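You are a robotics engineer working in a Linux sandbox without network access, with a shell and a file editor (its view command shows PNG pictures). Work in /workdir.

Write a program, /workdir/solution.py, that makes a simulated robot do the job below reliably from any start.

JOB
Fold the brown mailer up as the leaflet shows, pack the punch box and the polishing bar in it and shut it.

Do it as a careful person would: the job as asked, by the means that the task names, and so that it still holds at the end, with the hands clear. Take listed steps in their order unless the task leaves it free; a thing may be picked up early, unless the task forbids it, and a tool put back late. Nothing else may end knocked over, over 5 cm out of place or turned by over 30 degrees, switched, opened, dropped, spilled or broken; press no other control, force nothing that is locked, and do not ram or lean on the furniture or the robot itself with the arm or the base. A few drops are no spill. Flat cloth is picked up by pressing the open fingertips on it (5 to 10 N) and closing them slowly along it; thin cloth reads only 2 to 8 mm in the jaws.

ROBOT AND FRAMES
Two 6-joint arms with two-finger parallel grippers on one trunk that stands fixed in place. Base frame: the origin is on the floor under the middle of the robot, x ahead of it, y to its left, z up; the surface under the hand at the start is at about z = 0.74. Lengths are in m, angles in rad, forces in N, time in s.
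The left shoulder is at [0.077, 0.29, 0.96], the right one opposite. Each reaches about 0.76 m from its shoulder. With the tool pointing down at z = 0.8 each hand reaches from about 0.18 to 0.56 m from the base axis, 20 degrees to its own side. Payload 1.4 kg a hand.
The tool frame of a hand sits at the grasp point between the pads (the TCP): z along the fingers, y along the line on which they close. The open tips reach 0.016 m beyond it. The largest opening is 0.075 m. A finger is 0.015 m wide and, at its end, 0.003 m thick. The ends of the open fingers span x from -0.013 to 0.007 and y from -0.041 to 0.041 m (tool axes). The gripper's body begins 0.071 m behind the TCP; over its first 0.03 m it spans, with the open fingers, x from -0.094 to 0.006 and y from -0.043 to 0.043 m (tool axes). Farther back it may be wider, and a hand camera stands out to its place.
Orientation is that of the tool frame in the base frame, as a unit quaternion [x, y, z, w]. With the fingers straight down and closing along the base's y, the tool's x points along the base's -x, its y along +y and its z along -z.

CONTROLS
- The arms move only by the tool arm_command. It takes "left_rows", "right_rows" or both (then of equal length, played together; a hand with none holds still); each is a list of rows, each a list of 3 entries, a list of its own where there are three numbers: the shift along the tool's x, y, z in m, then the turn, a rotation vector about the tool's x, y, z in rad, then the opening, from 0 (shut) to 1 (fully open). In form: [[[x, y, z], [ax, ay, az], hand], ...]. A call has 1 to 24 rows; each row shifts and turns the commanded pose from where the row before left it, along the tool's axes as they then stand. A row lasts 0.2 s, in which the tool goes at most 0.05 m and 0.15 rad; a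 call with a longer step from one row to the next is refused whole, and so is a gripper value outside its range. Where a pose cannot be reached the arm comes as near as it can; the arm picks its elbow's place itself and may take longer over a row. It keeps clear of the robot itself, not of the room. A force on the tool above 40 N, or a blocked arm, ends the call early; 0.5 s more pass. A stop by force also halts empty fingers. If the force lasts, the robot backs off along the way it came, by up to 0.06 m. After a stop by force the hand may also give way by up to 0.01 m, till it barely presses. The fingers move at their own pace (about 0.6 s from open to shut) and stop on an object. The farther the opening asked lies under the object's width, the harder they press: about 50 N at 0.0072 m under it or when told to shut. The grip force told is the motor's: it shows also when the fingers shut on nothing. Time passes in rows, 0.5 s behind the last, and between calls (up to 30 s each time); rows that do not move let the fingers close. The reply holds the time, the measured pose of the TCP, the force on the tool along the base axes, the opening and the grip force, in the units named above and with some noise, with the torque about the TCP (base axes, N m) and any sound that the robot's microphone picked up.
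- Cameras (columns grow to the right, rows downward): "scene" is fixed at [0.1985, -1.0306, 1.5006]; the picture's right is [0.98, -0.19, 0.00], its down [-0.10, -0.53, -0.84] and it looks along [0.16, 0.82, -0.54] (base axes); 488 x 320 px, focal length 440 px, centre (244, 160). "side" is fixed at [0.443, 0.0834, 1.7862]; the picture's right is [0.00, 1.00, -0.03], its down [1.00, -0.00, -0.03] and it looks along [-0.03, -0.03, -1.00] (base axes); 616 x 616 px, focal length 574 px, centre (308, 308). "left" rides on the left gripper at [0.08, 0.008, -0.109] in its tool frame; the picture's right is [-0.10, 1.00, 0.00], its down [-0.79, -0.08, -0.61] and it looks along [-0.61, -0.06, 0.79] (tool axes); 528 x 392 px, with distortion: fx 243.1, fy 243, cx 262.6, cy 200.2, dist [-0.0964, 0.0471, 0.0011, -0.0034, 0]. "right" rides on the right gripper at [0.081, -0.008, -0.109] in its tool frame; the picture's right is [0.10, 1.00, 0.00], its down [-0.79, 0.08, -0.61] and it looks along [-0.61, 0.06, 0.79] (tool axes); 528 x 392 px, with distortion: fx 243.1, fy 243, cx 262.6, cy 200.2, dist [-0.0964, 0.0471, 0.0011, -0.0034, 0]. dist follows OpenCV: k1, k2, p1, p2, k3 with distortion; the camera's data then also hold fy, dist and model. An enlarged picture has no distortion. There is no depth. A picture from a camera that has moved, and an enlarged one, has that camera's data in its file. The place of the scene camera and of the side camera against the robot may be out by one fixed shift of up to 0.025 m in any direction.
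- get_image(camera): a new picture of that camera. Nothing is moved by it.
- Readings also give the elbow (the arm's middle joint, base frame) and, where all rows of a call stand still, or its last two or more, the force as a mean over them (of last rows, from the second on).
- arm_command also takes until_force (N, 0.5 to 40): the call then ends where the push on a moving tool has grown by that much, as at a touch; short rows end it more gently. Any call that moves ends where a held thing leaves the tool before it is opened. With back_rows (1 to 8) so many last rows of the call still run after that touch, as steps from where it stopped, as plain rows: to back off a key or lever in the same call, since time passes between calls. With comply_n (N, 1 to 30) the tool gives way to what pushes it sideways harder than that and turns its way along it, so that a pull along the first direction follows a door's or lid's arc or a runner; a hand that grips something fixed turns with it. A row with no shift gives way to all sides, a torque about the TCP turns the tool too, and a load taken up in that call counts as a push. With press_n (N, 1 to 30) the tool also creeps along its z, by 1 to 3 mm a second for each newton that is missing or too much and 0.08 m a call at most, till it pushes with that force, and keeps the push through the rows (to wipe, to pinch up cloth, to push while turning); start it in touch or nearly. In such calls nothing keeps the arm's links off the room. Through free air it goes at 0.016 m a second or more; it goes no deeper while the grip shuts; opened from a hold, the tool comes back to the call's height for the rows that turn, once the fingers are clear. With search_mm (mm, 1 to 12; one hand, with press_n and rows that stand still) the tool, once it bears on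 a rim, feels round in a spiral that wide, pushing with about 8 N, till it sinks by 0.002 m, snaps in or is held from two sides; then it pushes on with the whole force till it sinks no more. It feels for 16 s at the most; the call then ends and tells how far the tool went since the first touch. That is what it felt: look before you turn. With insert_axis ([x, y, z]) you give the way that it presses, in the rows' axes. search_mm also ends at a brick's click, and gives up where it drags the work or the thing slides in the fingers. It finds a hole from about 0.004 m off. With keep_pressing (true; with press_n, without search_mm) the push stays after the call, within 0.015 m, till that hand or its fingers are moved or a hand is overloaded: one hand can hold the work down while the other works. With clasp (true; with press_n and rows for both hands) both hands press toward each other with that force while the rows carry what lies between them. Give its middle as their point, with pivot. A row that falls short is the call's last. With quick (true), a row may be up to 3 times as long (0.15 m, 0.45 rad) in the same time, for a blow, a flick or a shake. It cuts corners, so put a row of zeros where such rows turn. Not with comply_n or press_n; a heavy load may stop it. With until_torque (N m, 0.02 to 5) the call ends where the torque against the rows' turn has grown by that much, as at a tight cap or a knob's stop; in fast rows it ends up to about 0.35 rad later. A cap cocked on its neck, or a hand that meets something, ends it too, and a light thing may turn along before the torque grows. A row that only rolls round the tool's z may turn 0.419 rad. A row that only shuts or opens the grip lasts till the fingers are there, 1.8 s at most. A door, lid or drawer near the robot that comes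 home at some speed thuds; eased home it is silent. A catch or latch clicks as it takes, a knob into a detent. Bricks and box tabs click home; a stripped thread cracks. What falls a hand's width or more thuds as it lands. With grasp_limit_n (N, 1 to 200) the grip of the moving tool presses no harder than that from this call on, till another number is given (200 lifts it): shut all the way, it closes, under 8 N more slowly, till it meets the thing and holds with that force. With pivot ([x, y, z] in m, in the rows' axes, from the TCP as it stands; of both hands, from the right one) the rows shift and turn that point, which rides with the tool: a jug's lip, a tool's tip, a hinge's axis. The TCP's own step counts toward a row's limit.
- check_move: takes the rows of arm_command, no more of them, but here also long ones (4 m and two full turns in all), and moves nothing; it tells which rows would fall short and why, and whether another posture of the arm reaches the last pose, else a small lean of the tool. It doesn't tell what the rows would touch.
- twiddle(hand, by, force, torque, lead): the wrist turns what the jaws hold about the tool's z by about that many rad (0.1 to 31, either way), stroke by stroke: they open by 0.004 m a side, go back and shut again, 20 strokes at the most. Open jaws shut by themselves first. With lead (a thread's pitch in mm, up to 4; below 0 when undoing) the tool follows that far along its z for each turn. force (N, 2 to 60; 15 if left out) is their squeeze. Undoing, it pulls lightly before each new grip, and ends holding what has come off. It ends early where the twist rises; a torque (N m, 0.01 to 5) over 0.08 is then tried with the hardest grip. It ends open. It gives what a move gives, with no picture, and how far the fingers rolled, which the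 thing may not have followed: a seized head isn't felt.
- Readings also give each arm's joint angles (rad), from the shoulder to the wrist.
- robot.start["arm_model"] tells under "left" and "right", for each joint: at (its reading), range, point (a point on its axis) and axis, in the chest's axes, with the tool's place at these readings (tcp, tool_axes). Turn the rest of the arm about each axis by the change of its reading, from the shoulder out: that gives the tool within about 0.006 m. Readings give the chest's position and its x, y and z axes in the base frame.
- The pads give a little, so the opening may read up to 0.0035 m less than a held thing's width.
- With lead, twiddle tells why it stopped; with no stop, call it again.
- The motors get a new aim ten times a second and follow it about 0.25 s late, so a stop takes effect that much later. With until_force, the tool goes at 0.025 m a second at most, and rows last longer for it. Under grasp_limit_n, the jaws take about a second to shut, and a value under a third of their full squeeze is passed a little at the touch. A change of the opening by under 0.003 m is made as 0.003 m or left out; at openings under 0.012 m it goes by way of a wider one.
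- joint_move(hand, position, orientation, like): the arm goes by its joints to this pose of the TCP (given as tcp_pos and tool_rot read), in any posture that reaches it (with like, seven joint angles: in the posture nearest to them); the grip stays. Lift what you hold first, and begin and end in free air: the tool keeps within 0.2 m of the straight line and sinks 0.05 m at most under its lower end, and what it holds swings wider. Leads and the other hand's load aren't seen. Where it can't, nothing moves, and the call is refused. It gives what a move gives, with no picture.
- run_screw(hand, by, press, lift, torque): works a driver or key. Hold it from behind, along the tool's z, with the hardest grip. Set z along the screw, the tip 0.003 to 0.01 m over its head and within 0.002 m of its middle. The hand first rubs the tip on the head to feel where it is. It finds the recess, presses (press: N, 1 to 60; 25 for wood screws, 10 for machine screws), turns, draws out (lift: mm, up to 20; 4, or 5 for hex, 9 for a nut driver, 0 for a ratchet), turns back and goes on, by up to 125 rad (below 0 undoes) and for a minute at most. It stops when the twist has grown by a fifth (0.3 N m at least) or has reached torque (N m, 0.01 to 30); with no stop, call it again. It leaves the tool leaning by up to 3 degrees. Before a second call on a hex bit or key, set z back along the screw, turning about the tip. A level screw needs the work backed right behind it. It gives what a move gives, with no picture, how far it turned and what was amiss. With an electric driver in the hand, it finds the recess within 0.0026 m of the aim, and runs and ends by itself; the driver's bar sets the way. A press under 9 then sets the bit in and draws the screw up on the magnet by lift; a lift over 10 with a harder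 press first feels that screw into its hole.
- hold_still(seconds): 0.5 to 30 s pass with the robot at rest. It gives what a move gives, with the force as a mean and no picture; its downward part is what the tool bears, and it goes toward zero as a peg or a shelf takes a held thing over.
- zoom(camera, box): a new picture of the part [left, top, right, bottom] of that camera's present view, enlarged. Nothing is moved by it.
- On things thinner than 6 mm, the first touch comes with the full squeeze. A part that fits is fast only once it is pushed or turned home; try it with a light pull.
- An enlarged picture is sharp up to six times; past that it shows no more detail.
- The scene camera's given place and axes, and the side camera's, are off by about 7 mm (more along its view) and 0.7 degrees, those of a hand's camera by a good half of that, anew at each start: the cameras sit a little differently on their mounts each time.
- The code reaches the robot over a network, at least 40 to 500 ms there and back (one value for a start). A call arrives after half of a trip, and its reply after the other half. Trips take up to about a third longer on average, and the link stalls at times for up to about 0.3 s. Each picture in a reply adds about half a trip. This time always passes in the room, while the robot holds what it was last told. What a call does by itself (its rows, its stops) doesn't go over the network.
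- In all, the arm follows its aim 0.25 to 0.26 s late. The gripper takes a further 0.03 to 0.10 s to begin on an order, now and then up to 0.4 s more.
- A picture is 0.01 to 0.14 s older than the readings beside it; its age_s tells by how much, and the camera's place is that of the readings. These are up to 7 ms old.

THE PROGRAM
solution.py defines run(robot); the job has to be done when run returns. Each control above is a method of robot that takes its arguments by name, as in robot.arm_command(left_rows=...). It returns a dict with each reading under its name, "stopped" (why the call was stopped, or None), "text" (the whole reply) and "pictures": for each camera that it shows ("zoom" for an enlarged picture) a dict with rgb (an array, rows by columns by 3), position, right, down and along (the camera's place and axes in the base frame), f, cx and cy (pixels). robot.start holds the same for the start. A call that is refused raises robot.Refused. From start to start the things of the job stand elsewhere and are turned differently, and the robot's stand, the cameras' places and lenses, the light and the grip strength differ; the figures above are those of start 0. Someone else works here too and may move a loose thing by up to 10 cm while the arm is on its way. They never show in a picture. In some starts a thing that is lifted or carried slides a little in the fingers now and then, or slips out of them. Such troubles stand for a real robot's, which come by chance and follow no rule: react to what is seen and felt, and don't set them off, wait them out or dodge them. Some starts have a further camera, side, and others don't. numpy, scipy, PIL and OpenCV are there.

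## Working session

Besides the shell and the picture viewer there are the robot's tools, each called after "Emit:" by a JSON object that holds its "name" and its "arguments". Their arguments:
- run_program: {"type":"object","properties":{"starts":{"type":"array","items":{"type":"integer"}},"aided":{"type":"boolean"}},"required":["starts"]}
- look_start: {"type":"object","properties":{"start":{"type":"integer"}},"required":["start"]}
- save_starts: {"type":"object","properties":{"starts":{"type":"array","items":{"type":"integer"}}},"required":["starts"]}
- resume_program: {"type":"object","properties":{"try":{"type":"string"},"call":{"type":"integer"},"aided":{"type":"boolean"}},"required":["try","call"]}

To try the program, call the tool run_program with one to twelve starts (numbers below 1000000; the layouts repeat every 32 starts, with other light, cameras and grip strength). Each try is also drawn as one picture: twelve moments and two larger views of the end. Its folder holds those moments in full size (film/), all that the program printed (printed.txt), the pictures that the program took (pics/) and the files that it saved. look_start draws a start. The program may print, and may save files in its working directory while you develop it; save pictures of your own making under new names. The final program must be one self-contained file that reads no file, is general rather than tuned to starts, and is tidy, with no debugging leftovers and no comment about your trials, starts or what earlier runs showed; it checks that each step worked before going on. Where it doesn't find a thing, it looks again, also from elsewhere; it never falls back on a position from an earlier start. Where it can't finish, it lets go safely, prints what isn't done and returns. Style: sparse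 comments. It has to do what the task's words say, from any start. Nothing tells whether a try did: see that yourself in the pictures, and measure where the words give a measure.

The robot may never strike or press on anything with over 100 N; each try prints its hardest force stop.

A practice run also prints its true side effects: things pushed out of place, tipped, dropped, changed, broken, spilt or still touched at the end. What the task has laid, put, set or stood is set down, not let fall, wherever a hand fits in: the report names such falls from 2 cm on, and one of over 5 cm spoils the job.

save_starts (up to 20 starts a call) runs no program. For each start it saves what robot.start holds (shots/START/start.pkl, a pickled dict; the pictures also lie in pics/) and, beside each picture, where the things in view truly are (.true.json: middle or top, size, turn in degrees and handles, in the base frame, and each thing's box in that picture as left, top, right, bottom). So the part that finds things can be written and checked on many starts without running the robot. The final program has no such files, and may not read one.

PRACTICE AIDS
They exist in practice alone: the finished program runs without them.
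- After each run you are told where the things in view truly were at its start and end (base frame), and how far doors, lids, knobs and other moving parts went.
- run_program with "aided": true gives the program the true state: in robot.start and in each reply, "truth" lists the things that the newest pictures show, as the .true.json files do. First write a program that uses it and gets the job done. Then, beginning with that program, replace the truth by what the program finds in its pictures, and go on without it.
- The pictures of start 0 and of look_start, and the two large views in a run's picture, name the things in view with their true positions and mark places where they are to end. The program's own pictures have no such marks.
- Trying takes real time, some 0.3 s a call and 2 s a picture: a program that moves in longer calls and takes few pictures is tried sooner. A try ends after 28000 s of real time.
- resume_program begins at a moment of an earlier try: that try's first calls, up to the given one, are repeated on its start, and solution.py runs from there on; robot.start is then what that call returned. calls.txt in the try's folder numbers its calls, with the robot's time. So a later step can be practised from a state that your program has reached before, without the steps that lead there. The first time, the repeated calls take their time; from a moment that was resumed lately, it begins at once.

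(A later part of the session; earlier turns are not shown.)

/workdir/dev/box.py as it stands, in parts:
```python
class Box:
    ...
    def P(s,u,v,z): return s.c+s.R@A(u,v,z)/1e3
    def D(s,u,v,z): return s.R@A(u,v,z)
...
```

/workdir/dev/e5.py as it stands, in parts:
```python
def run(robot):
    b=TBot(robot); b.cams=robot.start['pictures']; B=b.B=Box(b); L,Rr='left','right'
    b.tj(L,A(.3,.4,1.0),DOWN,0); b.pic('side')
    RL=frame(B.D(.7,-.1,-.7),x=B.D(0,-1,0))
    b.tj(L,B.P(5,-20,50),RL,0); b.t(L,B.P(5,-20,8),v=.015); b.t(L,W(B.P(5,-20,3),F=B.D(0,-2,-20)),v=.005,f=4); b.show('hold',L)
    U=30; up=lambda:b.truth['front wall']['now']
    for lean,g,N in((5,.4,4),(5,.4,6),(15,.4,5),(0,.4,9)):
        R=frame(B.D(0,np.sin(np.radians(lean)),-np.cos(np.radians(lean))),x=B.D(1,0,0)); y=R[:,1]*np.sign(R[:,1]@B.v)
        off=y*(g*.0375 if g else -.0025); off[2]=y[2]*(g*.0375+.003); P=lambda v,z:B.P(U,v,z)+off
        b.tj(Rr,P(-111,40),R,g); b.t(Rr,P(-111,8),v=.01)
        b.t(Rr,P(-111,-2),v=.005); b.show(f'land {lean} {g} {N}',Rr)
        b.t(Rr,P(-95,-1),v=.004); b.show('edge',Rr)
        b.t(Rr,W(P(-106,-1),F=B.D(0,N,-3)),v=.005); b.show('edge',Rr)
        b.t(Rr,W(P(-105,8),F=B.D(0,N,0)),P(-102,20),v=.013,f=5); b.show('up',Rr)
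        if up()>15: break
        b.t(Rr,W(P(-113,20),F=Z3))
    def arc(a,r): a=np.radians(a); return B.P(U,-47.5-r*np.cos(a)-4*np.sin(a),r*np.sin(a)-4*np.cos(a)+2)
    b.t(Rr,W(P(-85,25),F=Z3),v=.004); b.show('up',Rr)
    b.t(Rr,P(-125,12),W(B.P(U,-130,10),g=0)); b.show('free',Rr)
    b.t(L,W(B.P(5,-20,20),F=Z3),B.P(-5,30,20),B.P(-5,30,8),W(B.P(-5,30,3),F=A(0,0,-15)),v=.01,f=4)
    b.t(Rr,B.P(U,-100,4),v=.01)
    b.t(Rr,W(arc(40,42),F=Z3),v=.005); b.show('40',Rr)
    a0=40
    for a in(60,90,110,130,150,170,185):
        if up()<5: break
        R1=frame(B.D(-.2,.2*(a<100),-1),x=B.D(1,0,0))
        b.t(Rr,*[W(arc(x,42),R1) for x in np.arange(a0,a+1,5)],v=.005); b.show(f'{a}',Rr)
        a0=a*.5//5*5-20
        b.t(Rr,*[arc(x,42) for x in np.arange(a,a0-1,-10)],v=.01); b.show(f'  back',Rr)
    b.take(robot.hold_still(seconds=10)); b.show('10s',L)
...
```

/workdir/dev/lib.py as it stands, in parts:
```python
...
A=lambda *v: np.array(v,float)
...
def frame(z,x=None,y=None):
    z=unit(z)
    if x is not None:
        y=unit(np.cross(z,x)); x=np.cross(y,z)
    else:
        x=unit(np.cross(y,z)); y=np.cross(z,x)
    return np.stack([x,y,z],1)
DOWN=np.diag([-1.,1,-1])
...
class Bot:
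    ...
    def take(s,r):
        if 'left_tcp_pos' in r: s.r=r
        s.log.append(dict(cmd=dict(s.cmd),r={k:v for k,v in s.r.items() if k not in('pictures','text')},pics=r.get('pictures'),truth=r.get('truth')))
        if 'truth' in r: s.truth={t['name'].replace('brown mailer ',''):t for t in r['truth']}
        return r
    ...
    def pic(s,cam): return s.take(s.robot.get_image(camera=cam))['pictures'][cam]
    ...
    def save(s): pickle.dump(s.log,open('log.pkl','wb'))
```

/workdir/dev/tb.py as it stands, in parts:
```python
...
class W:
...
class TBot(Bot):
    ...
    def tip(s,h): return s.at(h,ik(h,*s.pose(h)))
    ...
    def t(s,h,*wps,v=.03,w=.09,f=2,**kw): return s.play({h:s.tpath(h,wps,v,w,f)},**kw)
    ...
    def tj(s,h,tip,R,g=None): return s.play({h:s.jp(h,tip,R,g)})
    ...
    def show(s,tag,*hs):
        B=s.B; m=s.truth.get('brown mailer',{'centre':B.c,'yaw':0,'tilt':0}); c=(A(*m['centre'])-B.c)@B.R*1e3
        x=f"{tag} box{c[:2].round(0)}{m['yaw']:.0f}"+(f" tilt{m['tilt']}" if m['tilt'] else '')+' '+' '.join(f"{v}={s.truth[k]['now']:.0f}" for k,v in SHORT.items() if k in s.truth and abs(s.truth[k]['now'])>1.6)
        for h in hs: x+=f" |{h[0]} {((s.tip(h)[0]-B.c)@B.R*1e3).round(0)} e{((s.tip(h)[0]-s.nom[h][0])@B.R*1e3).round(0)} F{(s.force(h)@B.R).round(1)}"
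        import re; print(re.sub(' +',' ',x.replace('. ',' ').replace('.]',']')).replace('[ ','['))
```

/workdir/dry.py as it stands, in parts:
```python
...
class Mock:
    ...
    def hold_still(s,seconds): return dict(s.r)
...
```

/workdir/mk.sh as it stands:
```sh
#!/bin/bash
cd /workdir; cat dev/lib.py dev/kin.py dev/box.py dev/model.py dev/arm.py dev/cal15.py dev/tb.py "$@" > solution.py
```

Emit:
{"name": "run_program", "arguments": {"starts": [15], "aided": true}}

```text
start 15: the program ran to its end; ended at 69 s after 39 calls; force stops 0; side effects: mailer is still touched; picture: runs/016_start15/film.png
truly, at the start (base frame, m): brown mailer middle [0.432, 0.01, 0.741], turned -82.0 degrees; punch box middle [0.43, 0.319, 0.748], turned -140.0 degrees; brown mailer inside top [0.436, 0.011, 0.743], turned -82.0 degrees; polishing bar middle [0.533, -0.288, 0.748], turned -51.0 degrees; brown mailer left front ear middle [0.343, 0.093, 0.741], turned to -0.0 degrees (shut 90.0, open 0.0); brown mailer left outer wall middle [0.416, 0.117, 0.741], turned to -0.0 degrees (shut 90.0, open 0.0); brown mailer left wall top middle [0.411, 0.149, 0.741], turned to -0.0 degrees (shut 90.0, open 0.0); brown mailer left inner wall middle [0.407, 0.181, 0.741], turned to -0.0 degrees (shut 90.0, open 0.0); brown mailer front wall middle [0.356, -0.001, 0.741], turned to 0.0 degrees (shut 90.0, open 0.0); brown mailer left back ear middle [0.493, 0.116, 0.741], turned to 0.0 degrees (shut 90.0, open 0.0); brown mailer right front ear middle [0.372, -0.096, 0.741], turned to -0.0 degrees (shut 90.0, open 0.0); brown mailer back wall middle [0.509, 0.021, 0.741], turned to -0.0 degrees (shut 90.0, open 0.0); brown mailer right outer wall middle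 [0.448, -0.097, 0.741], turned to -0.0 degrees (shut 90.0, open 0.0); brown mailer left lid wing middle [0.57, 0.12, 0.741], turned to 0.0 degrees (shut 90.0, open 0.0); brown mailer right wall top middle [0.453, -0.129, 0.741], turned to -0.0 degrees (shut 90.0, open 0.0); brown mailer right back ear middle [0.521, -0.073, 0.741], turned to 0.0 degrees (shut 90.0, open 0.0)
truly, at the end (base frame, m): brown mailer middle [0.482, 0.026, 0.741], turned -82.0 degrees; punch box middle [0.43, 0.319, 0.748], turned -140.0 degrees; brown mailer inside top [0.486, 0.027, 0.743], turned -82.0 degrees; polishing bar middle [0.533, -0.288, 0.748], turned -51.0 degrees; brown mailer front wall middle [0.406, 0.016, 0.742], turned to 1.3 degrees (shut 90.0, open 0.0); brown mailer right front ear middle [0.42, -0.079, 0.742], turned to 0.0 degrees (shut 90.0, open 0.0); brown mailer back wall middle [0.559, 0.037, 0.742], turned to 0.1 degrees (shut 90.0, open 0.0); brown mailer left outer wall middle [0.468, 0.133, 0.741], turned to 0.0 degrees (shut 90.0, open 0.0); brown mailer left front ear middle [0.395, 0.11, 0.742], turned to 0.0 degrees (shut 90.0, open 0.0); brown mailer right outer wall middle [0.497, -0.081, 0.742], turned to 0.1 degrees (shut 90.0, open 0.0); brown mailer left back ear middle [0.544, 0.131, 0.742], turned to 0.0 degrees (shut 90.0, open 0.0); brown mailer left wall top middle [0.463, 0.166, 0.742], turned to -0.0 degrees (shut 90.0, open 0.0); brown mailer right back ear middle [0.57, -0.058, 0.742], turned to 0.0 degrees (shut 90.0, open 0.0); brown mailer right wall top middle [0.501, -0.113, 0.742], turned to -0.0 degrees (shut 90.0, open 0.0); brown mailer left inner wall middle [0.459, 0.197, 0.742], turned to -0.0 degrees (shut 90.0, open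 0.0); brown mailer lid middle [0.633, 0.047, 0.742], turned to 0.4 degrees (shut 90.0, open 0.0)
truly, parts that move: brown mailer left front ear turns from 90 (shut) to 0 (open) degrees: -0 at the start, -0 to -0 on the way, 0 at the end; brown mailer left outer wall turns from 90 (shut) to 0 (open) degrees: -0 at the start, -0 to -0 on the way, 0 at the end; brown mailer left wall top turns from 90 (shut) to 0 (open) degrees: -0 at the start, -0 to -0 on the way, -0 at the end; brown mailer left inner wall turns from 90 (shut) to 0 (open) degrees: -0 at the start, -0 to -0 on the way, -0 at the end; brown mailer front wall turns from 90 (shut) to 0 (open) degrees: 0 at the start, 0 to 12.2 on the way, 1.3 at the end; brown mailer left back ear turns from 90 (shut) to 0 (open) degrees: 0 at the start, 0 to 0 on the way, 0 at the end; brown mailer right front ear turns from 90 (shut) to 0 (open) degrees: -0 at the start, -0 to 0.1 on the way, 0 at the end; brown mailer back wall turns from 90 (shut) to 0 (open) degrees: -0 at the start, -0 to 0.1 on the way, 0.1 at the end
hold box[0 0]-82 |l [3 -25 -1] e[-2 -5 -4] F[0.4 -1.6 -18.8]
land 5 0.4 4 box[0 0]-82 |r [30 -96 2] e[-0 -0 2] F[0.2 0.6 -2 ]
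edge box[0 0]-82 |r [30 -90 2] e[0 -10 2] F[0.4 1.8 -3.1]
edge box[0 0]-82 |r [30 -89 3] e[0 2 2] F[-0.2 3.9 -3.1]
up box[0 0]-82 |r [26 -73 25] e[-4 14 3] F[0 1.9 1.1]
land 5 0.4 6 box[0 0]-82 |r [30 -96 2] e[0 -0 2] F[-0 0.6 -2.9]
edge box[0 0]-82 |r [32 -90 2] e[2 -10 2] F[0.3 1.9 -3.2]
edge box[0 0]-82 |r [32 -88 3] e[2 3 2] F[-0.5 5.8 -3.4]
up box[0 0]-82 F=12 |r [31 -87 16] e[1 0 -6] F[-0.4 5 2.8]
land 15 0.4 5 box[0 0]-82 |r [29 -98 5] e[-1 -1 2] F[-0 1.4 -2.7]
edge box[0 0]-82 |r [33 -90 5] e[3 -10 1] F[0.1 2.7 -3.8]
edge box[0 0]-82 |r [33 -90 6] e[3 2 2] F[-0.8 5.1 -2.7]
up box[0 0]-82 |r [21 -60 38] e[-9 28 13] F[0.2 1.1 1.1]
land 0 0.4 9 box[0 0]-82 |r [30 -97 3] e[-0 -1 5] F[0.1 0.6 -4 ]
edge box[0 0]-82 |r [31 -88 4] e[1 -8 5] F[0.2 1.6 -3.4]
edge box[0 0]-82 |r [19 -43 8] e[-11 48 9] F[-0.6 2.3 -1.3]
up box[0 0]-82 |r [19 -39 28] e[-11 48 8] F[-0.2 1.8 2.2]
up box[0 0]-82 |r [29 -70 26] e[-1 0 1] F[0.2 -0 -1 ]
free box[0 0]-82 |r [30 -132 10] e[0 -2 -0] F[-0.3 0.1 0.5]
40 box[-9 52]-82 |r [28 -81 29] e[-2 1 3] F[0.2 0.3 -1.3]
10s box[-9 52]-82 |l [-8 30 1] e[-3 -0 -2] F[0.7 0.4 -14 ]
```

```bash
cd /workdir
python3 - <<'E'
s=open('/workdir/dev/e5.py').read()
s=s.replace("((5,.4,4),(5,.4,6),(15,.4,5),(0,.4,9))","((5,.4,7),(5,.4,8),(5,.4,6))").replace("P(-102,20),v=.013,f=5); b.show('up',Rr)","W(P(-103,20),F=B.D(0,N,1)),v=.013,f=5); b.show('up',Rr)").replace("if up()>15: break","if up()>8: break")
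s=s.replace("""    b.t(Rr,W(P(-85,25),F=Z3),v=.004); b.show('up',Rr)
""","""    b.t(Rr,W(P(-99,28),F=B.D(0,N-1,1)),v=.004); b.show('up',Rr)
    b.t(Rr,W(P(-92,37),F=B.D(0,4,1)),v=.004); b.show('up',Rr)
    b.t(Rr,W(P(-76,45),F=B.D(0,2,1)),v=.004); b.show('up',Rr)
    b.t(Rr,W(P(-100,10),F=Z3),v=.006); b.show('up',Rr)
""").replace("b.t(Rr,P(-125,12),W(B.P(U,-130,10),g=0))","b.t(Rr,P(-145,12),W(B.P(U,-130,10),g=0))").replace("    b.t(Rr,B.P(U,-100,4),v=.01)\n","    b.pic('side'); B=b.B=Box(b); b.t(Rr,B.P(U,-130,10),B.P(U,-100,4),v=.01)\n")
open('/workdir/dev/e5.py','w').write(s)
E
./mk.sh dev/e5.py; python3 dry.py 2>&1 | tail -20
```

```text
dry ok 33 calls 57 s
```

Emit:
{"name": "run_program", "arguments": {"starts": [15], "aided": true}}

```text
start 15: the program ran to its end; ended at 46 s after 21 calls; force stops 0; side effects: mailer is still touched; picture: runs/017_start15/film.png
truly, at the start (base frame, m): brown mailer middle [0.432, 0.01, 0.741], turned -82.0 degrees; punch box middle [0.43, 0.319, 0.748], turned -140.0 degrees; brown mailer inside top [0.436, 0.011, 0.743], turned -82.0 degrees; polishing bar middle [0.533, -0.288, 0.748], turned -51.0 degrees; brown mailer left front ear middle [0.343, 0.093, 0.741], turned to -0.0 degrees (shut 90.0, open 0.0); brown mailer left outer wall middle [0.416, 0.117, 0.741], turned to -0.0 degrees (shut 90.0, open 0.0); brown mailer left wall top middle [0.411, 0.149, 0.741], turned to -0.0 degrees (shut 90.0, open 0.0); brown mailer left inner wall middle [0.407, 0.181, 0.741], turned to -0.0 degrees (shut 90.0, open 0.0); brown mailer front wall middle [0.356, -0.001, 0.741], turned to 0.0 degrees (shut 90.0, open 0.0); brown mailer left back ear middle [0.493, 0.116, 0.741], turned to 0.0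 degrees (shut 90.0, open 0.0); brown mailer right front ear middle [0.372, -0.096, 0.741], turned to -0.0 degrees (shut 90.0, open 0.0); brown mailer back wall middle [0.509, 0.021, 0.741], turned to -0.0 degrees (shut 90.0, open 0.0); brown mailer right outer wall middle [0.448, -0.097, 0.741], turned to -0.0 degrees (shut 90.0, open 0.0); brown mailer left lid wing middle [0.57, 0.12, 0.741], turned to 0.0 degrees (shut 90.0, open 0.0); brown mailer right wall top middle [0.453, -0.129, 0.741], turned to -0.0 degrees (shut 90.0, open 0.0); brown mailer right back ear middle [0.521, -0.073, 0.741], turned to 0.0 degrees (shut 90.0, open 0.0)
truly, at the end (base frame, m): brown mailer middle [0.429, 0.012, 0.741], turned -81.0 degrees; punch box middle [0.43, 0.319, 0.748], turned -140.0 degrees; brown mailer inside top [0.433, 0.012, 0.743], turned -81.0 degrees; polishing bar middle [0.533, -0.288, 0.748], turned -51.0 degrees; brown mailer back wall middle [0.505, 0.024, 0.741], turned to 0.0 degrees (shut 90.0, open 0.0); brown mailer front wall middle [0.353, 0.0, 0.742], turned to 0.3 degrees (shut 90.0, open 0.0); brown mailer right front ear middle [0.369, -0.094, 0.742], turned to 0.0 degrees (shut 90.0, open 0.0); brown mailer left back ear middle [0.489, 0.118, 0.741], turned to 0.0 degrees (shut 90.0, open 0.0); brown mailer left outer wall middle [0.412, 0.119, 0.742], turned to 0.0 degrees (shut 90.0, open 0.0); brown mailer right back ear middle [0.518, -0.071, 0.741], turned to 0.0 degrees (shut 90.0, open 0.0); brown mailer lid middle [0.579, 0.035, 0.742], turned to 0.0 degrees (shut 90.0, open 0.0); brown mailer right outer wall middle [0.445, -0.095, 0.742], turned to 0.0 degrees (shut 90.0, open 0.0); brown mailer left front ear middle [0.339,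 0.095, 0.742], turned to 0.0 degrees (shut 90.0, open 0.0); brown mailer left wall top middle [0.407, 0.151, 0.742], turned to -0.0 degrees (shut 90.0, open 0.0); brown mailer left lid wing middle [0.565, 0.122, 0.742], turned to 0.1 degrees (shut 90.0, open 0.0); brown mailer right wall top middle [0.45, -0.127, 0.742], turned to -0.0 degrees (shut 90.0, open 0.0)
truly, parts that move: brown mailer left front ear turns from 90 (shut) to 0 (open) degrees: -0 at the start, -0 to -0 on the way, 0 at the end; brown mailer left outer wall turns from 90 (shut) to 0 (open) degrees: -0 at the start, -0 to -0 on the way, 0 at the end; brown mailer left wall top turns from 90 (shut) to 0 (open) degrees: -0 at the start, -0 to -0 on the way, -0 at the end; brown mailer left inner wall turns from 90 (shut) to 0 (open) degrees: -0 at the start, -0 to -0 on the way, -0 at the end; brown mailer front wall turns from 90 (shut) to 0 (open) degrees: 0 at the start, 0 to 14.1 on the way, 0.3 at the end; brown mailer left back ear turns from 90 (shut) to 0 (open) degrees: 0 at the start, 0 to 0 on the way, 0 at the end; brown mailer right front ear turns from 90 (shut) to 0 (open) degrees: -0 at the start, -0 to -0 on the way, 0 at the end; brown mailer back wall turns from 90 (shut) to 0 (open) degrees: -0 at the start, -0 to -0 on the way, 0 at the end
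hold box[0 0]-82 |l [2 -26 -1] e[-3 -6 -4] F[0.6 -1.6 -19 ]
land 5 0.4 7 box[0 0]-82 |r [29 -97 2] e[-1 -1 2] F[0.3 0.7 -2.3]
edge box[0 0]-82 |r [31 -90 2] e[1 -10 2] F[0.4 1.8 -3.2]
edge box[0 0]-82 |r [30 -88 2] e[0 3 2] F[-0.6 7 -3.4]
up box[0 0]-82 F=14 |r [31 -86 18] e[1 3 -3] F[-0.4 6 3.4]
up box[0 0]-81 |r [21 -43 44] e[-9 41 15] F[0 0.5 1.2]
up box[0 0]-81 |r [23 -45 50] e[-7 32 12] F[0 -0.6 0.8]
up box[0 0]-81 |r [27 -45 54] e[-3 17 8] F[0.2 0.2 -0.9]
up box[0 0]-81 |r [31 -86 10] e[1 -1 -1] F[-0 -0 -0.5]
free box[0 0]-81 |r [31 -131 9] e[1 -1 -1] F[0 0.1 -0.6]
40 box[0 0]-81 |r [30 -81 26] e[-0 1 0] F[-0.2 -0.1 0.7]
10s box[0 0]-81 |l [-5 34 1] e[-3 2 -2] F[0.9 0.3 -14.2]
```

```bash
cd /workdir && cat > dev/e5.py <<'E'
def run(robot):
    b=TBot(robot); b.cams=robot.start['pictures']; B=b.B=Box(b); L,Rr='left','right'
    b.tj(L,A(.3,.4,1.0),DOWN,0); b.pic('side')
    RL=frame(B.D(.7,-.1,-.7),x=B.D(0,-1,0))
    b.tj(L,B.P(0,38,50),RL,0); b.t(L,B.P(0,38,8),v=.015); b.t(L,W(B.P(0,38,3),F=B.D(0,0,-5)),v=.005,f=4); b.show('hold',L)
    b.t(L,B.P(0,0,3),v=.008); b.show('drag',L); b.t(L,B.P(0,-38,3),v=.008); b.show('drag',L)
    b.t(L,W(b.tip(L)[0],F=A(0,0,-15)),f=4); b.show('hold',L)
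    B=b.B=Box(b); U=30; up=lambda:b.truth['front wall']['now']
    R=frame(B.D(-.1,.6,-.8),x=B.D(1,0,0))
    b.tj(Rr,B.P(U,-130,40),R,0); b.t(Rr,B.P(U,-125,-15),B.P(U,-97,-15),v=.01); b.show('under',Rr)
    def arc(a,r): a=np.radians(a); return B.P(U,-47.5-r*np.cos(a)-4*np.sin(a),r*np.sin(a)-4*np.cos(a)+2)
    a0=0
    for a in(30,60,90,110,130,150,170,185):
        R1=lambda x:frame(B.D(-.2,np.interp(x,(20,100),(.75,0)),-1),x=B.D(1,0,0))
        b.t(Rr,*[W(arc(x,45),R1(x),F=4*B.D(0,np.sin(np.radians(x)),np.cos(np.radians(x)))*min(1,(x-a0)/20)) for x in np.arange(a0,a+1,5)],v=.005); b.show(f'{a}',Rr)
        a0=max(0,up()*.55//5*5-25)
        b.t(Rr,*[W(arc(x,45),R1(x),F=Z3) for x in np.arange(a,a0-1,-10)],v=.01); b.show(f'  back',Rr)
        if up()<3 and a>30: break
    b.take(robot.hold_still(seconds=20)); b.show('20s',L)
    b.save()
E
./mk.sh dev/e5.py; python3 dry.py 2>&1 | tail -20
```

```text
dry ok 13 calls 30 s
```

Emit:
{"name": "run_program", "arguments": {"starts": [15], "aided": true}}

```text
start 15: the program ran to its end; ended at 49 s after 15 calls; force stops 0; side effects: mailer is still touched; picture: runs/018_start15/film.png
truly, at the start (base frame, m): brown mailer middle [0.432, 0.01, 0.741], turned -82.0 degrees; punch box middle [0.43, 0.319, 0.748], turned -140.0 degrees; brown mailer inside top [0.436, 0.011, 0.743], turned -82.0 degrees; polishing bar middle [0.533, -0.288, 0.748], turned -51.0 degrees; brown mailer left front ear middle [0.343, 0.093, 0.741], turned to -0.0 degrees (shut 90.0, open 0.0); brown mailer left outer wall middle [0.416, 0.117, 0.741], turned to -0.0 degrees (shut 90.0, open 0.0); brown mailer left wall top middle [0.411, 0.149, 0.741], turned to -0.0 degrees (shut 90.0, open 0.0); brown mailer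 left inner wall middle [0.407, 0.181, 0.741], turned to -0.0 degrees (shut 90.0, open 0.0); brown mailer front wall middle [0.356, -0.001, 0.741], turned to 0.0 degrees (shut 90.0, open 0.0); brown mailer left back ear middle [0.493, 0.116, 0.741], turned to 0.0 degrees (shut 90.0, open 0.0); brown mailer right front ear middle [0.372, -0.096, 0.741], turned to -0.0 degrees (shut 90.0, open 0.0); brown mailer back wall middle [0.509, 0.021, 0.741], turned to -0.0 degrees (shut 90.0, open 0.0); brown mailer right outer wall middle [0.448, -0.097, 0.741], turned to -0.0 degrees (shut 90.0, open 0.0); brown mailer left lid wing middle [0.57, 0.12, 0.741], turned to 0.0 degrees (shut 90.0, open 0.0); brown mailer right wall top middle [0.453, -0.129, 0.741], turned to -0.0 degrees (shut 90.0, open 0.0); brown mailer right back ear middle [0.521, -0.073, 0.741], turned to 0.0 degrees (shut 90.0, open 0.0)
truly, at the end (base frame, m): brown mailer middle [0.411, 0.007, 0.741], turned -81.0 degrees; punch box middle [0.43, 0.319, 0.748], turned -140.0 degrees; brown mailer inside top [0.415, 0.008, 0.743], turned -81.0 degrees; polishing bar middle [0.533, -0.288, 0.748], turned -51.0 degrees; brown mailer back wall middle [0.487, 0.019, 0.741], turned to 0.0 degrees (shut 90.0, open 0.0); brown mailer front wall middle [0.335, -0.005, 0.742], turned to 0.1 degrees (shut 90.0, open 0.0); brown mailer right front ear middle [0.351, -0.099, 0.742], turned to 0.0 degrees (shut 90.0, open 0.0); brown mailer left outer wall middle [0.394, 0.114, 0.742], turned to 0.0 degrees (shut 90.0, open 0.0); brown mailer left back ear middle [0.471, 0.113, 0.741], turned to 0.0 degrees (shut 90.0, open 0.0); brown mailer left front ear middle [0.321, 0.09, 0.742], turned to 0.0 degrees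 (shut 90.0, open 0.0); brown mailer right outer wall middle [0.427, -0.1, 0.741], turned to 0.0 degrees (shut 90.0, open 0.0); brown mailer right back ear middle [0.5, -0.076, 0.741], turned to 0.0 degrees (shut 90.0, open 0.0); brown mailer left wall top middle [0.389, 0.146, 0.742], turned to -0.0 degrees (shut 90.0, open 0.0); brown mailer lid middle [0.561, 0.03, 0.741], turned to -0.0 degrees (shut 90.0, open 0.0); brown mailer right wall top middle [0.432, -0.132, 0.742], turned to -0.0 degrees (shut 90.0, open 0.0); brown mailer left inner wall middle [0.384, 0.178, 0.742], turned to -0.0 degrees (shut 90.0, open 0.0)
truly, parts that move: brown mailer left front ear turns from 90 (shut) to 0 (open) degrees: -0 at the start, -0 to -0 on the way, 0 at the end; brown mailer left outer wall turns from 90 (shut) to 0 (open) degrees: -0 at the start, -0 to -0 on the way, 0 at the end; brown mailer left wall top turns from 90 (shut) to 0 (open) degrees: -0 at the start, -0 to -0 on the way, -0 at the end; brown mailer left inner wall turns from 90 (shut) to 0 (open) degrees: -0 at the start, -0 to -0 on the way, -0 at the end; brown mailer front wall turns from 90 (shut) to 0 (open) degrees: 0 at the start, 0 to 0.1 on the way, 0.1 at the end; brown mailer left back ear turns from 90 (shut) to 0 (open) degrees: 0 at the start, 0 to 0 on the way, 0 at the end; brown mailer right front ear turns from 90 (shut) to 0 (open) degrees: -0 at the start, -0 to -0 on the way, 0 at the end; brown mailer back wall turns from 90 (shut) to 0 (open) degrees: -0 at the start, -0 to -0 on the way, 0 at the end
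hold box[0 0]-82 |l [0 38 3] e[0 -0 0] F[0.7 0.1 -4.6]
drag box[-0 -2]-82 |l [1 12 4] e[1 12 1] F[0.8 -1.3 -5.7]
drag box[0 -21]-81 |l [0 -18 4] e[0 20 1] F[1.5 -2.1 -5.3]
hold box[0 -21]-81 |l [-3 -16 1] e[-3 2 -3] F[0.1 0 -12.8]
under box[0 0]-81 |r [32 -127 2] e[2 -30 17] F[-0.8 32.2 -37.2]
30 box[0 0]-81 |r [22 -98 58] e[-8 -9 37] F[-4.4 32.5 -35.1]
 back box[0 0]-81 |r [33 -124 14] e[3 -31 16] F[-3.1 35.3 -40.9]
60 box[0 0]-81 |r [23 -75 75] e[-7 -1 37] F[-3.1 17.7 -28.5]
 back box[0 0]-81 |r [34 -125 14] e[4 -33 16] F[-3.1 36 -42 ]
20s box[0 0]-81 |l [-3 5 1] e[-3 2 -3] F[0.5 0 -13.5]
```

```bash
cd /workdir
python3 - <<'E'
s=open('/workdir/dev/e5.py').read()
a=s.index("    RL=frame"); c=s.index("    B=b.B=Box(b); U=30")
s=s[:a]+"""    RL=frame(B.D(.64,0,-.77),x=B.D(-1,0,0))
    b.tj(L,B.P(0,20,50),RL,.5); b.t(L,B.P(0,20,14),v=.015); b.t(L,W(B.P(0,20,7),F=B.D(0,0,-6)),v=.005,f=4); b.show('hold',L)
    for v in(-20,-60): b.t(L,B.P(0,v,7),v=.008); b.show('drag',L)
    b.t(L,W(b.tip(L)[0],F=A(0,0,-15)),f=4); b.show('hold',L)
    if np.linalg.norm(Box(b).c-B.c)<.055: return
"""+s[c:]
open('/workdir/dev/e5.py','w').write(s)
E
./mk.sh dev/e5.py; sed -i 's/<.055: return/<.055 and hasattr(robot,"twiddle"): return/' solution.py; python3 dry.py 2>&1 | tail -20; ./mk.sh dev/e5.py
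```

```text
!! call 9 line 273 hands -15 mm
!! call 10 line 278 hands -12 mm
!! call 11 line 280 hands -6 mm
!! call 12 line 278 hands -6 mm
!! call 13 line 280 hands -6 mm
dry ok 13 calls 30 s
```

Emit:
{"name": "run_program", "arguments": {"starts": [15], "aided": true}}

```text
start 15: the program ran to its end; ended at 13 s after 8 calls; force stops 0; side effects: mailer is still touched; picture: runs/019_start15/film.png
truly, at the start (base frame, m): brown mailer middle [0.432, 0.01, 0.741], turned -82.0 degrees; punch box middle [0.43, 0.319, 0.748], turned -140.0 degrees; brown mailer inside top [0.436, 0.011, 0.743], turned -82.0 degrees; polishing bar middle [0.533, -0.288, 0.748], turned -51.0 degrees; brown mailer left front ear middle [0.343, 0.093, 0.741], turned to -0.0 degrees (shut 90.0, open 0.0); brown mailer left outer wall middle [0.416, 0.117, 0.741], turned to -0.0 degrees (shut 90.0, open 0.0); brown mailer left wall top middle [0.411, 0.149, 0.741], turned to -0.0 degrees (shut 90.0, open 0.0); brown mailer left inner wall middle [0.407, 0.181, 0.741], turned to -0.0 degrees (shut 90.0, open 0.0); brown mailer front wall middle [0.356, -0.001, 0.741], turned to 0.0 degrees (shut 90.0, open 0.0); brown mailer left back ear middle [0.493, 0.116, 0.741], turned to 0.0 degrees (shut 90.0, open 0.0); brown mailer right front ear middle [0.372, -0.096, 0.741], turned to -0.0 degrees (shut 90.0, open 0.0); brown mailer back wall middle [0.509, 0.021, 0.741], turned to -0.0 degrees (shut 90.0, open 0.0); brown mailer right outer wall middle [0.448, -0.097, 0.741], turned to -0.0 degrees (shut 90.0, open 0.0); brown mailer left lid wing middle [0.57, 0.12, 0.741], turned to 0.0 degrees (shut 90.0, open 0.0); brown mailer right wall top middle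 [0.453, -0.129, 0.741], turned to -0.0 degrees (shut 90.0, open 0.0); brown mailer right back ear middle [0.521, -0.073, 0.741], turned to 0.0 degrees (shut 90.0, open 0.0)
truly, at the end (base frame, m): brown mailer middle [0.392, 0.003, 0.741], turned -81.0 degrees; punch box middle [0.43, 0.319, 0.748], turned -140.0 degrees; brown mailer inside top [0.396, 0.004, 0.743], turned -81.0 degrees; polishing bar middle [0.533, -0.288, 0.748], turned -51.0 degrees; brown mailer front wall middle [0.316, -0.009, 0.742], turned to 0.1 degrees (shut 90.0, open 0.0); brown mailer back wall middle [0.468, 0.015, 0.741], turned to 0.0 degrees (shut 90.0, open 0.0); brown mailer left outer wall middle [0.375, 0.11, 0.742], turned to 0.1 degrees (shut 90.0, open 0.0); brown mailer left front ear middle [0.303, 0.085, 0.742], turned to 0.0 degrees (shut 90.0, open 0.0); brown mailer left back ear middle [0.452, 0.109, 0.742], turned to 0.0 degrees (shut 90.0, open 0.0); brown mailer right outer wall middle [0.409, -0.104, 0.741], turned to 0.0 degrees (shut 90.0, open 0.0); brown mailer left wall top middle [0.37, 0.142, 0.742], turned to -0.0 degrees (shut 90.0, open 0.0); brown mailer right front ear middle [0.332, -0.103, 0.742], turned to 0.0 degrees (shut 90.0, open 0.0); brown mailer right back ear middle [0.481, -0.08, 0.742], turned to 0.0 degrees (shut 90.0, open 0.0); brown mailer lid middle [0.543, 0.027, 0.742], turned to 0.0 degrees (shut 90.0, open 0.0); brown mailer right wall top middle [0.414, -0.136, 0.742], turned to 0.0 degrees (shut 90.0, open 0.0); brown mailer left inner wall middle [0.365, 0.174, 0.742], turned to -0.0 degrees (shut 90.0, open 0.0)
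truly, parts that move: brown mailer left front ear turns from 90 (shut) to 0 (open) degrees: -0 at the start, -0 to -0 on the way, 0 at the end; brown mailer left outer wall turns from 90 (shut) to 0 (open) degrees: -0 at the start, -0 to 0.1 on the way, 0.1 at the end; brown mailer left wall top turns from 90 (shut) to 0 (open) degrees: -0 at the start, -0 to -0 on the way, -0 at the end; brown mailer left inner wall turns from 90 (shut) to 0 (open) degrees: -0 at the start, -0 to -0 on the way, -0 at the end; brown mailer front wall turns from 90 (shut) to 0 (open) degrees: 0 at the start, 0 to 0.1 on the way, 0.1 at the end; brown mailer left back ear turns from 90 (shut) to 0 (open) degrees: 0 at the start, 0 to 0 on the way, 0 at the end; brown mailer right front ear turns from 90 (shut) to 0 (open) degrees: -0 at the start, -0 to -0 on the way, 0 at the end; brown mailer back wall turns from 90 (shut) to 0 (open) degrees: -0 at the start, -0 to -0 on the way, 0 at the end
hold box[0 0]-82 |l [-3 16 6] e[-3 -4 -1] F[1.6 0.4 -7.6]
drag box[0 -12]-81 |l [-3 -4 7] e[-3 16 0] F[0.2 -1.9 -5.2]
drag box[1 -41]-81 |l [-2 -45 7] e[-2 15 0] F[0.3 -1.9 -5 ]
hold box[1 -41]-81 |l [-7 -44 4] e[-4 1 -4] F[0.4 -0.7 -13.5]
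```

```bash
cd /workdir && cat > dev/e6.py <<'E'
def run(robot):
    b=TBot(robot); b.cams=robot.start['pictures']; B=b.B=Box(b); L,Rr='left','right'
    b.tj(L,A(.3,.4,1.0),DOWN,0); b.pic('side'); sg=-1
    for lean,g,N in((0,0,5),(0,.9,5),(0,.9,2.5),(0,.9,10),(10,.9,5),(-10,.9,5),(25,.9,5),(40,.9,5),(0,0,5)):
        B=b.B=Box(b); a=np.radians(lean); RL=frame(B.D(np.sin(a),0,-np.cos(a)),x=B.D(-1,0,0)); z=3+max(7*np.sin(a),-4*np.sin(a))
        b.tj(L,B.P(-30,0,30),RL,g); b.t(L,B.P(-30,0,z+5),W(B.P(-30,0,z),F=B.D(0,0,-N)),v=.01,f=4); p0=b.tip(L)[0]
        b.t(L,B.P(-30,sg*(55 if sg<0 else 45),z),v=.008); d=(b.tip(L)[0]-p0)@B.v*1e3; b.show(f'{lean} {g} {N} finger {d:.0f}',L); sg=-sg
        p=b.tip(L)[0]; b.t(L,W(p,F=Z3),p+A(0,0,.03),v=.01)
    b.save()
E
./mk.sh dev/e6.py; python3 dry.py 2>&1 | tail -20
```

```text
Traceback (most recent call last):
  File "/workdir/dry.py", line 39, in <module>
    with contextlib.redirect_stdout(io.StringIO()): G['run'](m)
                                                    ~~~~~~~~^^^
  File "solution.py", line 269, in run
    b.t(L,B.P(-30,sg*(55 if sg<0 else 45),z),v=.008); d=(b.tip(L)[0]-p0)@B.v*1e3; b.show(f'{lean} {g} {N} finger {d:.0f}',L); sg=-sg
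    ~~~^^^^^^^^^^^^^^^^^^^^^^^^^^^^^^^^^^^^^^^^^^^^^
  File "solution.py", line 246, in t
    def t(s,h,*wps,v=.03,w=.09,f=2,**kw): return s.play({h:s.tpath(h,wps,v,w,f)},**kw)
                                                           ~~~~~~~^^^^^^^^^^^^^
  File "solution.py", line 245, in tpath
    return s.rows(h,out)
           ~~~~~~^^^^^^^
  File "solution.py", line 235, in rows
    q=s.q_of(h,p,R); s.slack[h]=np.clip(s.slack[h]+(q-q0)/.004,-1,1); q0=q
  File "solution.py", line 225, in q_of
    if q is None: raise RuntimeError(f'no ik {h} {(tip-s.B.c)@s.B.R}')
                  ^^^^^^^^^^^^^^^^^^^^^^^^^^^^^^^^^^^^^^^^^^^^^^^^^^^^
RuntimeError: no ik left [-0.03    0.03    0.0037]
```

Emit:
{"name": "run_program", "arguments": {"starts": [15], "aided": true}}

```text
start 15: the program ran to its end; ended at 64 s after 38 calls; force stops 0; side effects: none; picture: runs/020_start15/film.png
truly, at the start (base frame, m): brown mailer middle [0.432, 0.01, 0.741], turned -82.0 degrees; punch box middle [0.43, 0.319, 0.748], turned -140.0 degrees; brown mailer inside top [0.436, 0.011, 0.743], turned -82.0 degrees; polishing bar middle [0.533, -0.288, 0.748], turned -51.0 degrees; brown mailer left front ear middle [0.343, 0.093, 0.741], turned to -0.0 degrees (shut 90.0, open 0.0); brown mailer left outer wall middle [0.416, 0.117, 0.741], turned to -0.0 degrees (shut 90.0, open 0.0); brown mailer left wall top middle [0.411, 0.149, 0.741], turned to -0.0 degrees (shut 90.0, open 0.0); brown mailer left inner wall middle [0.407, 0.181, 0.741], turned to -0.0 degrees (shut 90.0, open 0.0); brown mailer front wall middle [0.356, -0.001, 0.741], turned to 0.0 degrees (shut 90.0, open 0.0); brown mailer left back ear middle [0.493, 0.116, 0.741], turned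 to 0.0 degrees (shut 90.0, open 0.0); brown mailer right front ear middle [0.372, -0.096, 0.741], turned to -0.0 degrees (shut 90.0, open 0.0); brown mailer back wall middle [0.509, 0.021, 0.741], turned to -0.0 degrees (shut 90.0, open 0.0); brown mailer right outer wall middle [0.448, -0.097, 0.741], turned to -0.0 degrees (shut 90.0, open 0.0); brown mailer left lid wing middle [0.57, 0.12, 0.741], turned to 0.0 degrees (shut 90.0, open 0.0); brown mailer right wall top middle [0.453, -0.129, 0.741], turned to -0.0 degrees (shut 90.0, open 0.0); brown mailer right back ear middle [0.521, -0.073, 0.741], turned to 0.0 degrees (shut 90.0, open 0.0)
truly, at the end (base frame, m): brown mailer middle [0.397, -0.003, 0.741], turned -73.0 degrees; punch box middle [0.43, 0.319, 0.748], turned -140.0 degrees; brown mailer inside top [0.4, -0.002, 0.743], turned -73.0 degrees; polishing bar middle [0.533, -0.288, 0.748], turned -51.0 degrees; brown mailer front wall middle [0.323, -0.025, 0.742], turned to 0.1 degrees (shut 90.0, open 0.0); brown mailer left outer wall middle [0.365, 0.1, 0.742], turned to 0.0 degrees (shut 90.0, open 0.0); brown mailer back wall middle [0.47, 0.02, 0.741], turned to -0.0 degrees (shut 90.0, open 0.0); brown mailer left front ear middle [0.297, 0.066, 0.742], turned to 0.0 degrees (shut 90.0, open 0.0); brown mailer left back ear middle [0.441, 0.111, 0.742], turned to 0.1 degrees (shut 90.0, open 0.0); brown mailer left wall top middle [0.355, 0.132, 0.742], turned to 0.0 degrees (shut 90.0, open 0.0); brown mailer right outer wall middle [0.428, -0.106, 0.742], turned to 0.0 degrees (shut 90.0, open 0.0); brown mailer right front ear middle [0.352, -0.116, 0.742], turned to 0.0 degrees (shut 90.0, open 0.0); brown mailer left inner wall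 middle [0.346, 0.162, 0.742], turned to 0.0 degrees (shut 90.0, open 0.0); brown mailer right back ear middle [0.497, -0.072, 0.742], turned to 0.3 degrees (shut 90.0, open 0.0); brown mailer lid middle [0.542, 0.042, 0.741], turned to 0.0 degrees (shut 90.0, open 0.0); brown mailer left lid wing middle [0.516, 0.126, 0.742], turned to 0.1 degrees (shut 90.0, open 0.0)
truly, parts that move: brown mailer left front ear turns from 90 (shut) to 0 (open) degrees: -0 at the start, -0 to -0 on the way, 0 at the end; brown mailer left outer wall turns from 90 (shut) to 0 (open) degrees: -0 at the start, -0 to 0.2 on the way, 0 at the end; brown mailer left wall top turns from 90 (shut) to 0 (open) degrees: -0 at the start, -0 to -0 on the way, 0 at the end; brown mailer left inner wall turns from 90 (shut) to 0 (open) degrees: -0 at the start, -0 to -0 on the way, 0 at the end; brown mailer front wall turns from 90 (shut) to 0 (open) degrees: 0 at the start, 0 to 0.3 on the way, 0.1 at the end; brown mailer left back ear turns from 90 (shut) to 0 (open) degrees: 0 at the start, 0 to 0.1 on the way, 0.1 at the end; brown mailer right front ear turns from 90 (shut) to 0 (open) degrees: -0 at the start, -0 to -0 on the way, 0 at the end; brown mailer back wall turns from 90 (shut) to 0 (open) degrees: -0 at the start, -0 to 0.2 on the way, -0 at the end
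0 0 5 finger -39 box[1 -26]-80 |l [-25 -41 3] e[5 14 -0] F[0.1 -2 -3.3]
0 0.9 5 finger 34 box[-1 25]-80 |l [-31 33 3] e[-1 -12 0] F[-0.2 1.4 -6.3]
0 0.9 2.5 finger -47 box[-2 -24]-78 |l [-27 -49 4] e[3 6 1] F[0.3 -0.7 -1.9]
0 0.9 10 finger 20 box[0 15]-79 |l [-32 19 4] e[-2 -26 1] F[-0.8 2.5 -12.2]
10 0.9 5 finger -39 box[-0 -23]-76 |l [-27 -41 5] e[3 14 1] F[-0 -1.7 -3.3]
-10 0.9 5 finger 34 box[-1 25]-76 |l [-28 36 4] e[2 -9 1] F[-0.8 1.3 -6.2]
25 0.9 5 finger -41 box[2 -22]-73 |l [-29 -43 6] e[1 12 0] F[-0.2 -1.5 -3.4]
40 0.9 5 finger 33 box[7 22]-75 |l [-30 30 7] e[-0 -15 -0] F[0.5 2 -6.7]
0 0 5 finger -39 box[3 -28]-73 |l [-26 -40 3] e[4 15 -0] F[0.3 -2 -3.4]
```

```bash
cd /workdir
cat > dev/e7.py <<'E'
def run(robot):
    b=TBot(robot); b.cams=robot.start['pictures']; B=b.B=Box(b); L,Rr='left','right'
    b.tj(L,A(.3,.4,1.0),DOWN,0); b.pic('side')
    RL=frame(B.D(.7,0,-.7),x=B.D(-1,0,0))
    b.tj(L,B.P(15,-75,50),RL,0); b.t(L,B.P(15,-75,14),v=.015); b.t(L,W(B.P(15,-75,8),F=B.D(1,0,-20)),v=.005,f=4); b.show('hold',L)
    V=-72; up=lambda:b.truth['right front ear']['now']
    R=frame(B.D(-.14,0,-1),x=B.D(0,-1,0)); P=lambda u,z:B.P(u+3,V,z)
    b.tj(Rr,P(123,40),R,0); b.t(Rr,P(123,8),v=.01); b.t(Rr,P(123,-2),v=.005); b.t(Rr,P(107,-1),v=.004); b.show('edge',Rr)
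    b.t(Rr,W(P(117,-1),F=B.D(-6,0,-3)),v=.005); b.show('edge',Rr)
    b.t(Rr,W(P(117,3),F=B.D(-6,0,1)),W(P(115,13),F=B.D(-6,0,1)),v=.005); b.show('up',Rr)
    b.t(Rr,W(P(111,22),F=B.D(-5,0,0)),v=.005); b.show('up',Rr)
    b.t(Rr,W(P(104,28),F=B.D(-3.5,0,0)),v=.005); b.show('up',Rr)
    b.t(Rr,W(P(98,28),F=B.D(-2,0,0)),v=.005); b.show('up',Rr)
    def arc(a,r=34): a=np.radians(a); return B.P(75+r*np.cos(a)+4*np.sin(a),V,r*np.sin(a)-4*np.cos(a)+2)
    a0=50
    for a,wait in((60,0),(60,8),(90,0),(90,8),(90,0),(120,0),(120,8),(150,0),(150,8),(180,0),(180,8)):
        b.t(Rr,*[W(arc(x),F=2.5*B.D(-np.sin(np.radians(x)),0,np.cos(np.radians(x)))*min(1,(x-a0)/20)) for x in np.arange(a0,a+1,10)],v=.007); b.show(f'{a}',Rr)
        if wait: b.take(robot.hold_still(seconds=wait)); b.show('  wait',Rr)
        a0=max(10,up()*.5//10*10-10)
        b.t(Rr,*[W(arc(x),F=Z3) for x in np.arange(a,a0-1,-10)],v=.01); b.show(f'  back')
        if up()<3: break
    b.take(robot.hold_still(seconds=20)); b.show('20s')
    b.save()
E
./mk.sh dev/e7.py; python3 dry.py 2>&1 | tail -20
```

```text
dry ok 15 calls 27 s
```

Emit:
{"name": "run_program", "arguments": {"starts": [15], "aided": true}}

```text
start 15: the program ran to its end; ended at 46 s after 17 calls; force stops 0; side effects: mailer front is still touched; mailer right front ear is still touched; picture: runs/021_start15/film.png
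truly, at the start (base frame, m): brown mailer middle [0.432, 0.01, 0.741], turned -82.0 degrees; punch box middle [0.43, 0.319, 0.748], turned -140.0 degrees; brown mailer inside top [0.436, 0.011, 0.743], turned -82.0 degrees; polishing bar middle [0.533, -0.288, 0.748], turned -51.0 degrees; brown mailer left front ear middle [0.343, 0.093, 0.741], turned to -0.0 degrees (shut 90.0, open 0.0); brown mailer left outer wall middle [0.416, 0.117, 0.741], turned to -0.0 degrees (shut 90.0, open 0.0); brown mailer left wall top middle [0.411, 0.149, 0.741], turned to -0.0 degrees (shut 90.0, open 0.0); brown mailer left inner wall middle [0.407, 0.181, 0.741], turned to -0.0 degrees (shut 90.0, open 0.0); brown mailer front wall middle [0.356, -0.001, 0.741], turned to 0.0 degrees (shut 90.0, open 0.0); brown mailer left back ear middle [0.493, 0.116, 0.741], turned to 0.0 degrees (shut 90.0, open 0.0); brown mailer right front ear middle [0.372, -0.096, 0.741], turned to -0.0 degrees (shut 90.0, open 0.0); brown mailer back wall middle [0.509, 0.021, 0.741], turned to -0.0 degrees (shut 90.0, open 0.0); brown mailer right outer wall middle [0.448, -0.097, 0.741], turned to -0.0 degrees (shut 90.0, open 0.0); brown mailer left lid wing middle [0.57, 0.12, 0.741], turned to 0.0 degrees (shut 90.0, open 0.0); brown mailer right wall top middle [0.453, -0.129, 0.741], turned to -0.0 degrees (shut 90.0, open 0.0); brown mailer right back ear middle [0.521, -0.073, 0.741], turned to 0.0 degrees (shut 90.0, open 0.0)
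truly, at the end (base frame, m): brown mailer middle [0.432, 0.01, 0.742], turned -82.0 degrees; punch box middle [0.43, 0.319, 0.748], turned -140.0 degrees; brown mailer inside top [0.436, 0.011, 0.743], turned -82.0 degrees; polishing bar middle [0.533, -0.288, 0.748], turned -51.0 degrees; brown mailer front wall middle [0.356, -0.001, 0.741], turned to 0.0 degrees (shut 90.0, open 0.0); brown mailer right front ear middle [0.372, -0.096, 0.742], turned to 1.4 degrees (shut 90.0, open 0.0); brown mailer right outer wall middle [0.448, -0.097, 0.742], turned to 0.0 degrees (shut 90.0, open 0.0); brown mailer right wall top middle [0.453, -0.129, 0.742], turned to -0.0 degrees (shut 90.0, open 0.0); brown mailer left front ear middle [0.343, 0.093, 0.741], turned to 0.0 degrees (shut 90.0, open 0.0); brown mailer right inner wall middle [0.458, -0.161, 0.742], turned to -0.0 degrees (shut 90.0, open 0.0); brown mailer left outer wall middle [0.416, 0.117, 0.742], turned to 0.0 degrees (shut 90.0, open 0.0); brown mailer right back ear middle [0.521, -0.073, 0.742], turned to -0.0 degrees (shut 90.0, open 0.0); brown mailer back wall middle [0.509, 0.021, 0.742], turned to -0.0 degrees (shut 90.0, open 0.0); brown mailer left wall top middle [0.411, 0.149, 0.742], turned to -0.0 degrees (shut 90.0, open 0.0); brown mailer left back ear middle [0.493, 0.116, 0.742], turned to -0.0 degrees (shut 90.0, open 0.0); brown mailer left inner wall middle [0.407, 0.181, 0.742], turned to -0.0 degrees (shut 90.0, open 0.0)
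truly, parts that move: brown mailer left front ear turns from 90 (shut) to 0 (open) degrees: -0 at the start, -0 to -0 on the way, 0 at the end; brown mailer left outer wall turns from 90 (shut) to 0 (open) degrees: -0 at the start, -0 to -0 on the way, 0 at the end; brown mailer left wall top turns from 90 (shut) to 0 (open) degrees: -0 at the start, -0 to -0 on the way, -0 at the end; brown mailer left inner wall turns from 90 (shut) to 0 (open) degrees: -0 at the start, -0 to -0 on the way, -0 at the end; brown mailer front wall turns from 90 (shut) to 0 (open) degrees: 0 at the start, 0 to 0 on the way, 0 at the end; brown mailer left back ear turns from 90 (shut) to 0 (open) degrees: 0 at the start, 0 to 0 on the way, -0 at the end; brown mailer right front ear turns from 90 (shut) to 0 (open) degrees: -0 at the start, -0 to 16.5 on the way, 1.4 at the end; brown mailer back wall turns from 90 (shut) to 0 (open) degrees: -0 at the start, -0 to -0 on the way, -0 at the end
hold box[0 0]-82 |l [6 -84 2] e[-9 -9 -6] F[2.6 -0 -20.7]
edge box[0 0]-82 |r [118 -72 1] e[8 -0 2] F[-2 -0.4 -2.1]
edge box[0 0]-82 |r [117 -72 1] e[-3 -0 2] F[-5.8 0.4 -3.1]
up box[0 0]-82 rfe=16 |r [115 -71 15] e[-3 1 2] F[-5.4 0.1 1.8]
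up box[0 0]-82 rfe=7 |r [97 -74 25] e[-17 -2 3] F[-1.9 0.5 1.2]
up box[0 0]-82 rfe=7 |r [87 -69 32] e[-20 3 4] F[0.3 0.1 0.6]
up box[0 0]-82 rfe=7 |r [89 -69 32] e[-12 3 4] F[0.1 -0.2 -0.9]
60 box[0 0]-82 rfe=7 |r [88 -72 32] e[-7 -0 2] F[0.2 -0.2 1 ]
 back box[0 0]-82 rfe=3
20s box[0 0]-82
```

```bash
cd /workdir
python3 - <<'E'
s=open('/workdir/dev/e7.py').read()
a=s.index("    b.t(Rr,W(P(111,22)"); c=s.index("    def arc")
s=s[:a]+"""    b.t(Rr,W(P(120,18),F=Z3),P(140,30),v=.01,f=3); b.show('free',Rr)
    R2=frame(B.D(-.7,0,-.7),x=B.D(0,-1,0)); y=R2[:,1]*np.sign(R2[2,1]); Q=lambda u,z:B.P(u,V,z)+y*.0405
    b.tj(Rr,Q(135,20),R2,1); b.t(Rr,Q(128,1),v=.006); b.show('low',Rr); b.t(Rr,Q(104,1.5),v=.004); b.show('under',Rr)
    b.t(Rr,Q(100,22),v=.005); b.show('up',Rr)
    b.t(Rr,Q(135,10),Q(150,20)); b.tj(Rr,P(130,10),R,0); b.show('free',Rr); b.t(Rr,P(122,5),v=.01)
"""+s[c:]
s=s.replace("a0=50","a0=20").replace("a0=max(10,up()*.5//10*10-10)","a0=max(10,up()*.4//10*10-10)")
open('/workdir/dev/e7.py','w').write(s)
E
./mk.sh dev/e7.py; python3 dry.py 2>&1 | tail -20
```

```text
dry ok 20 calls 38 s
```

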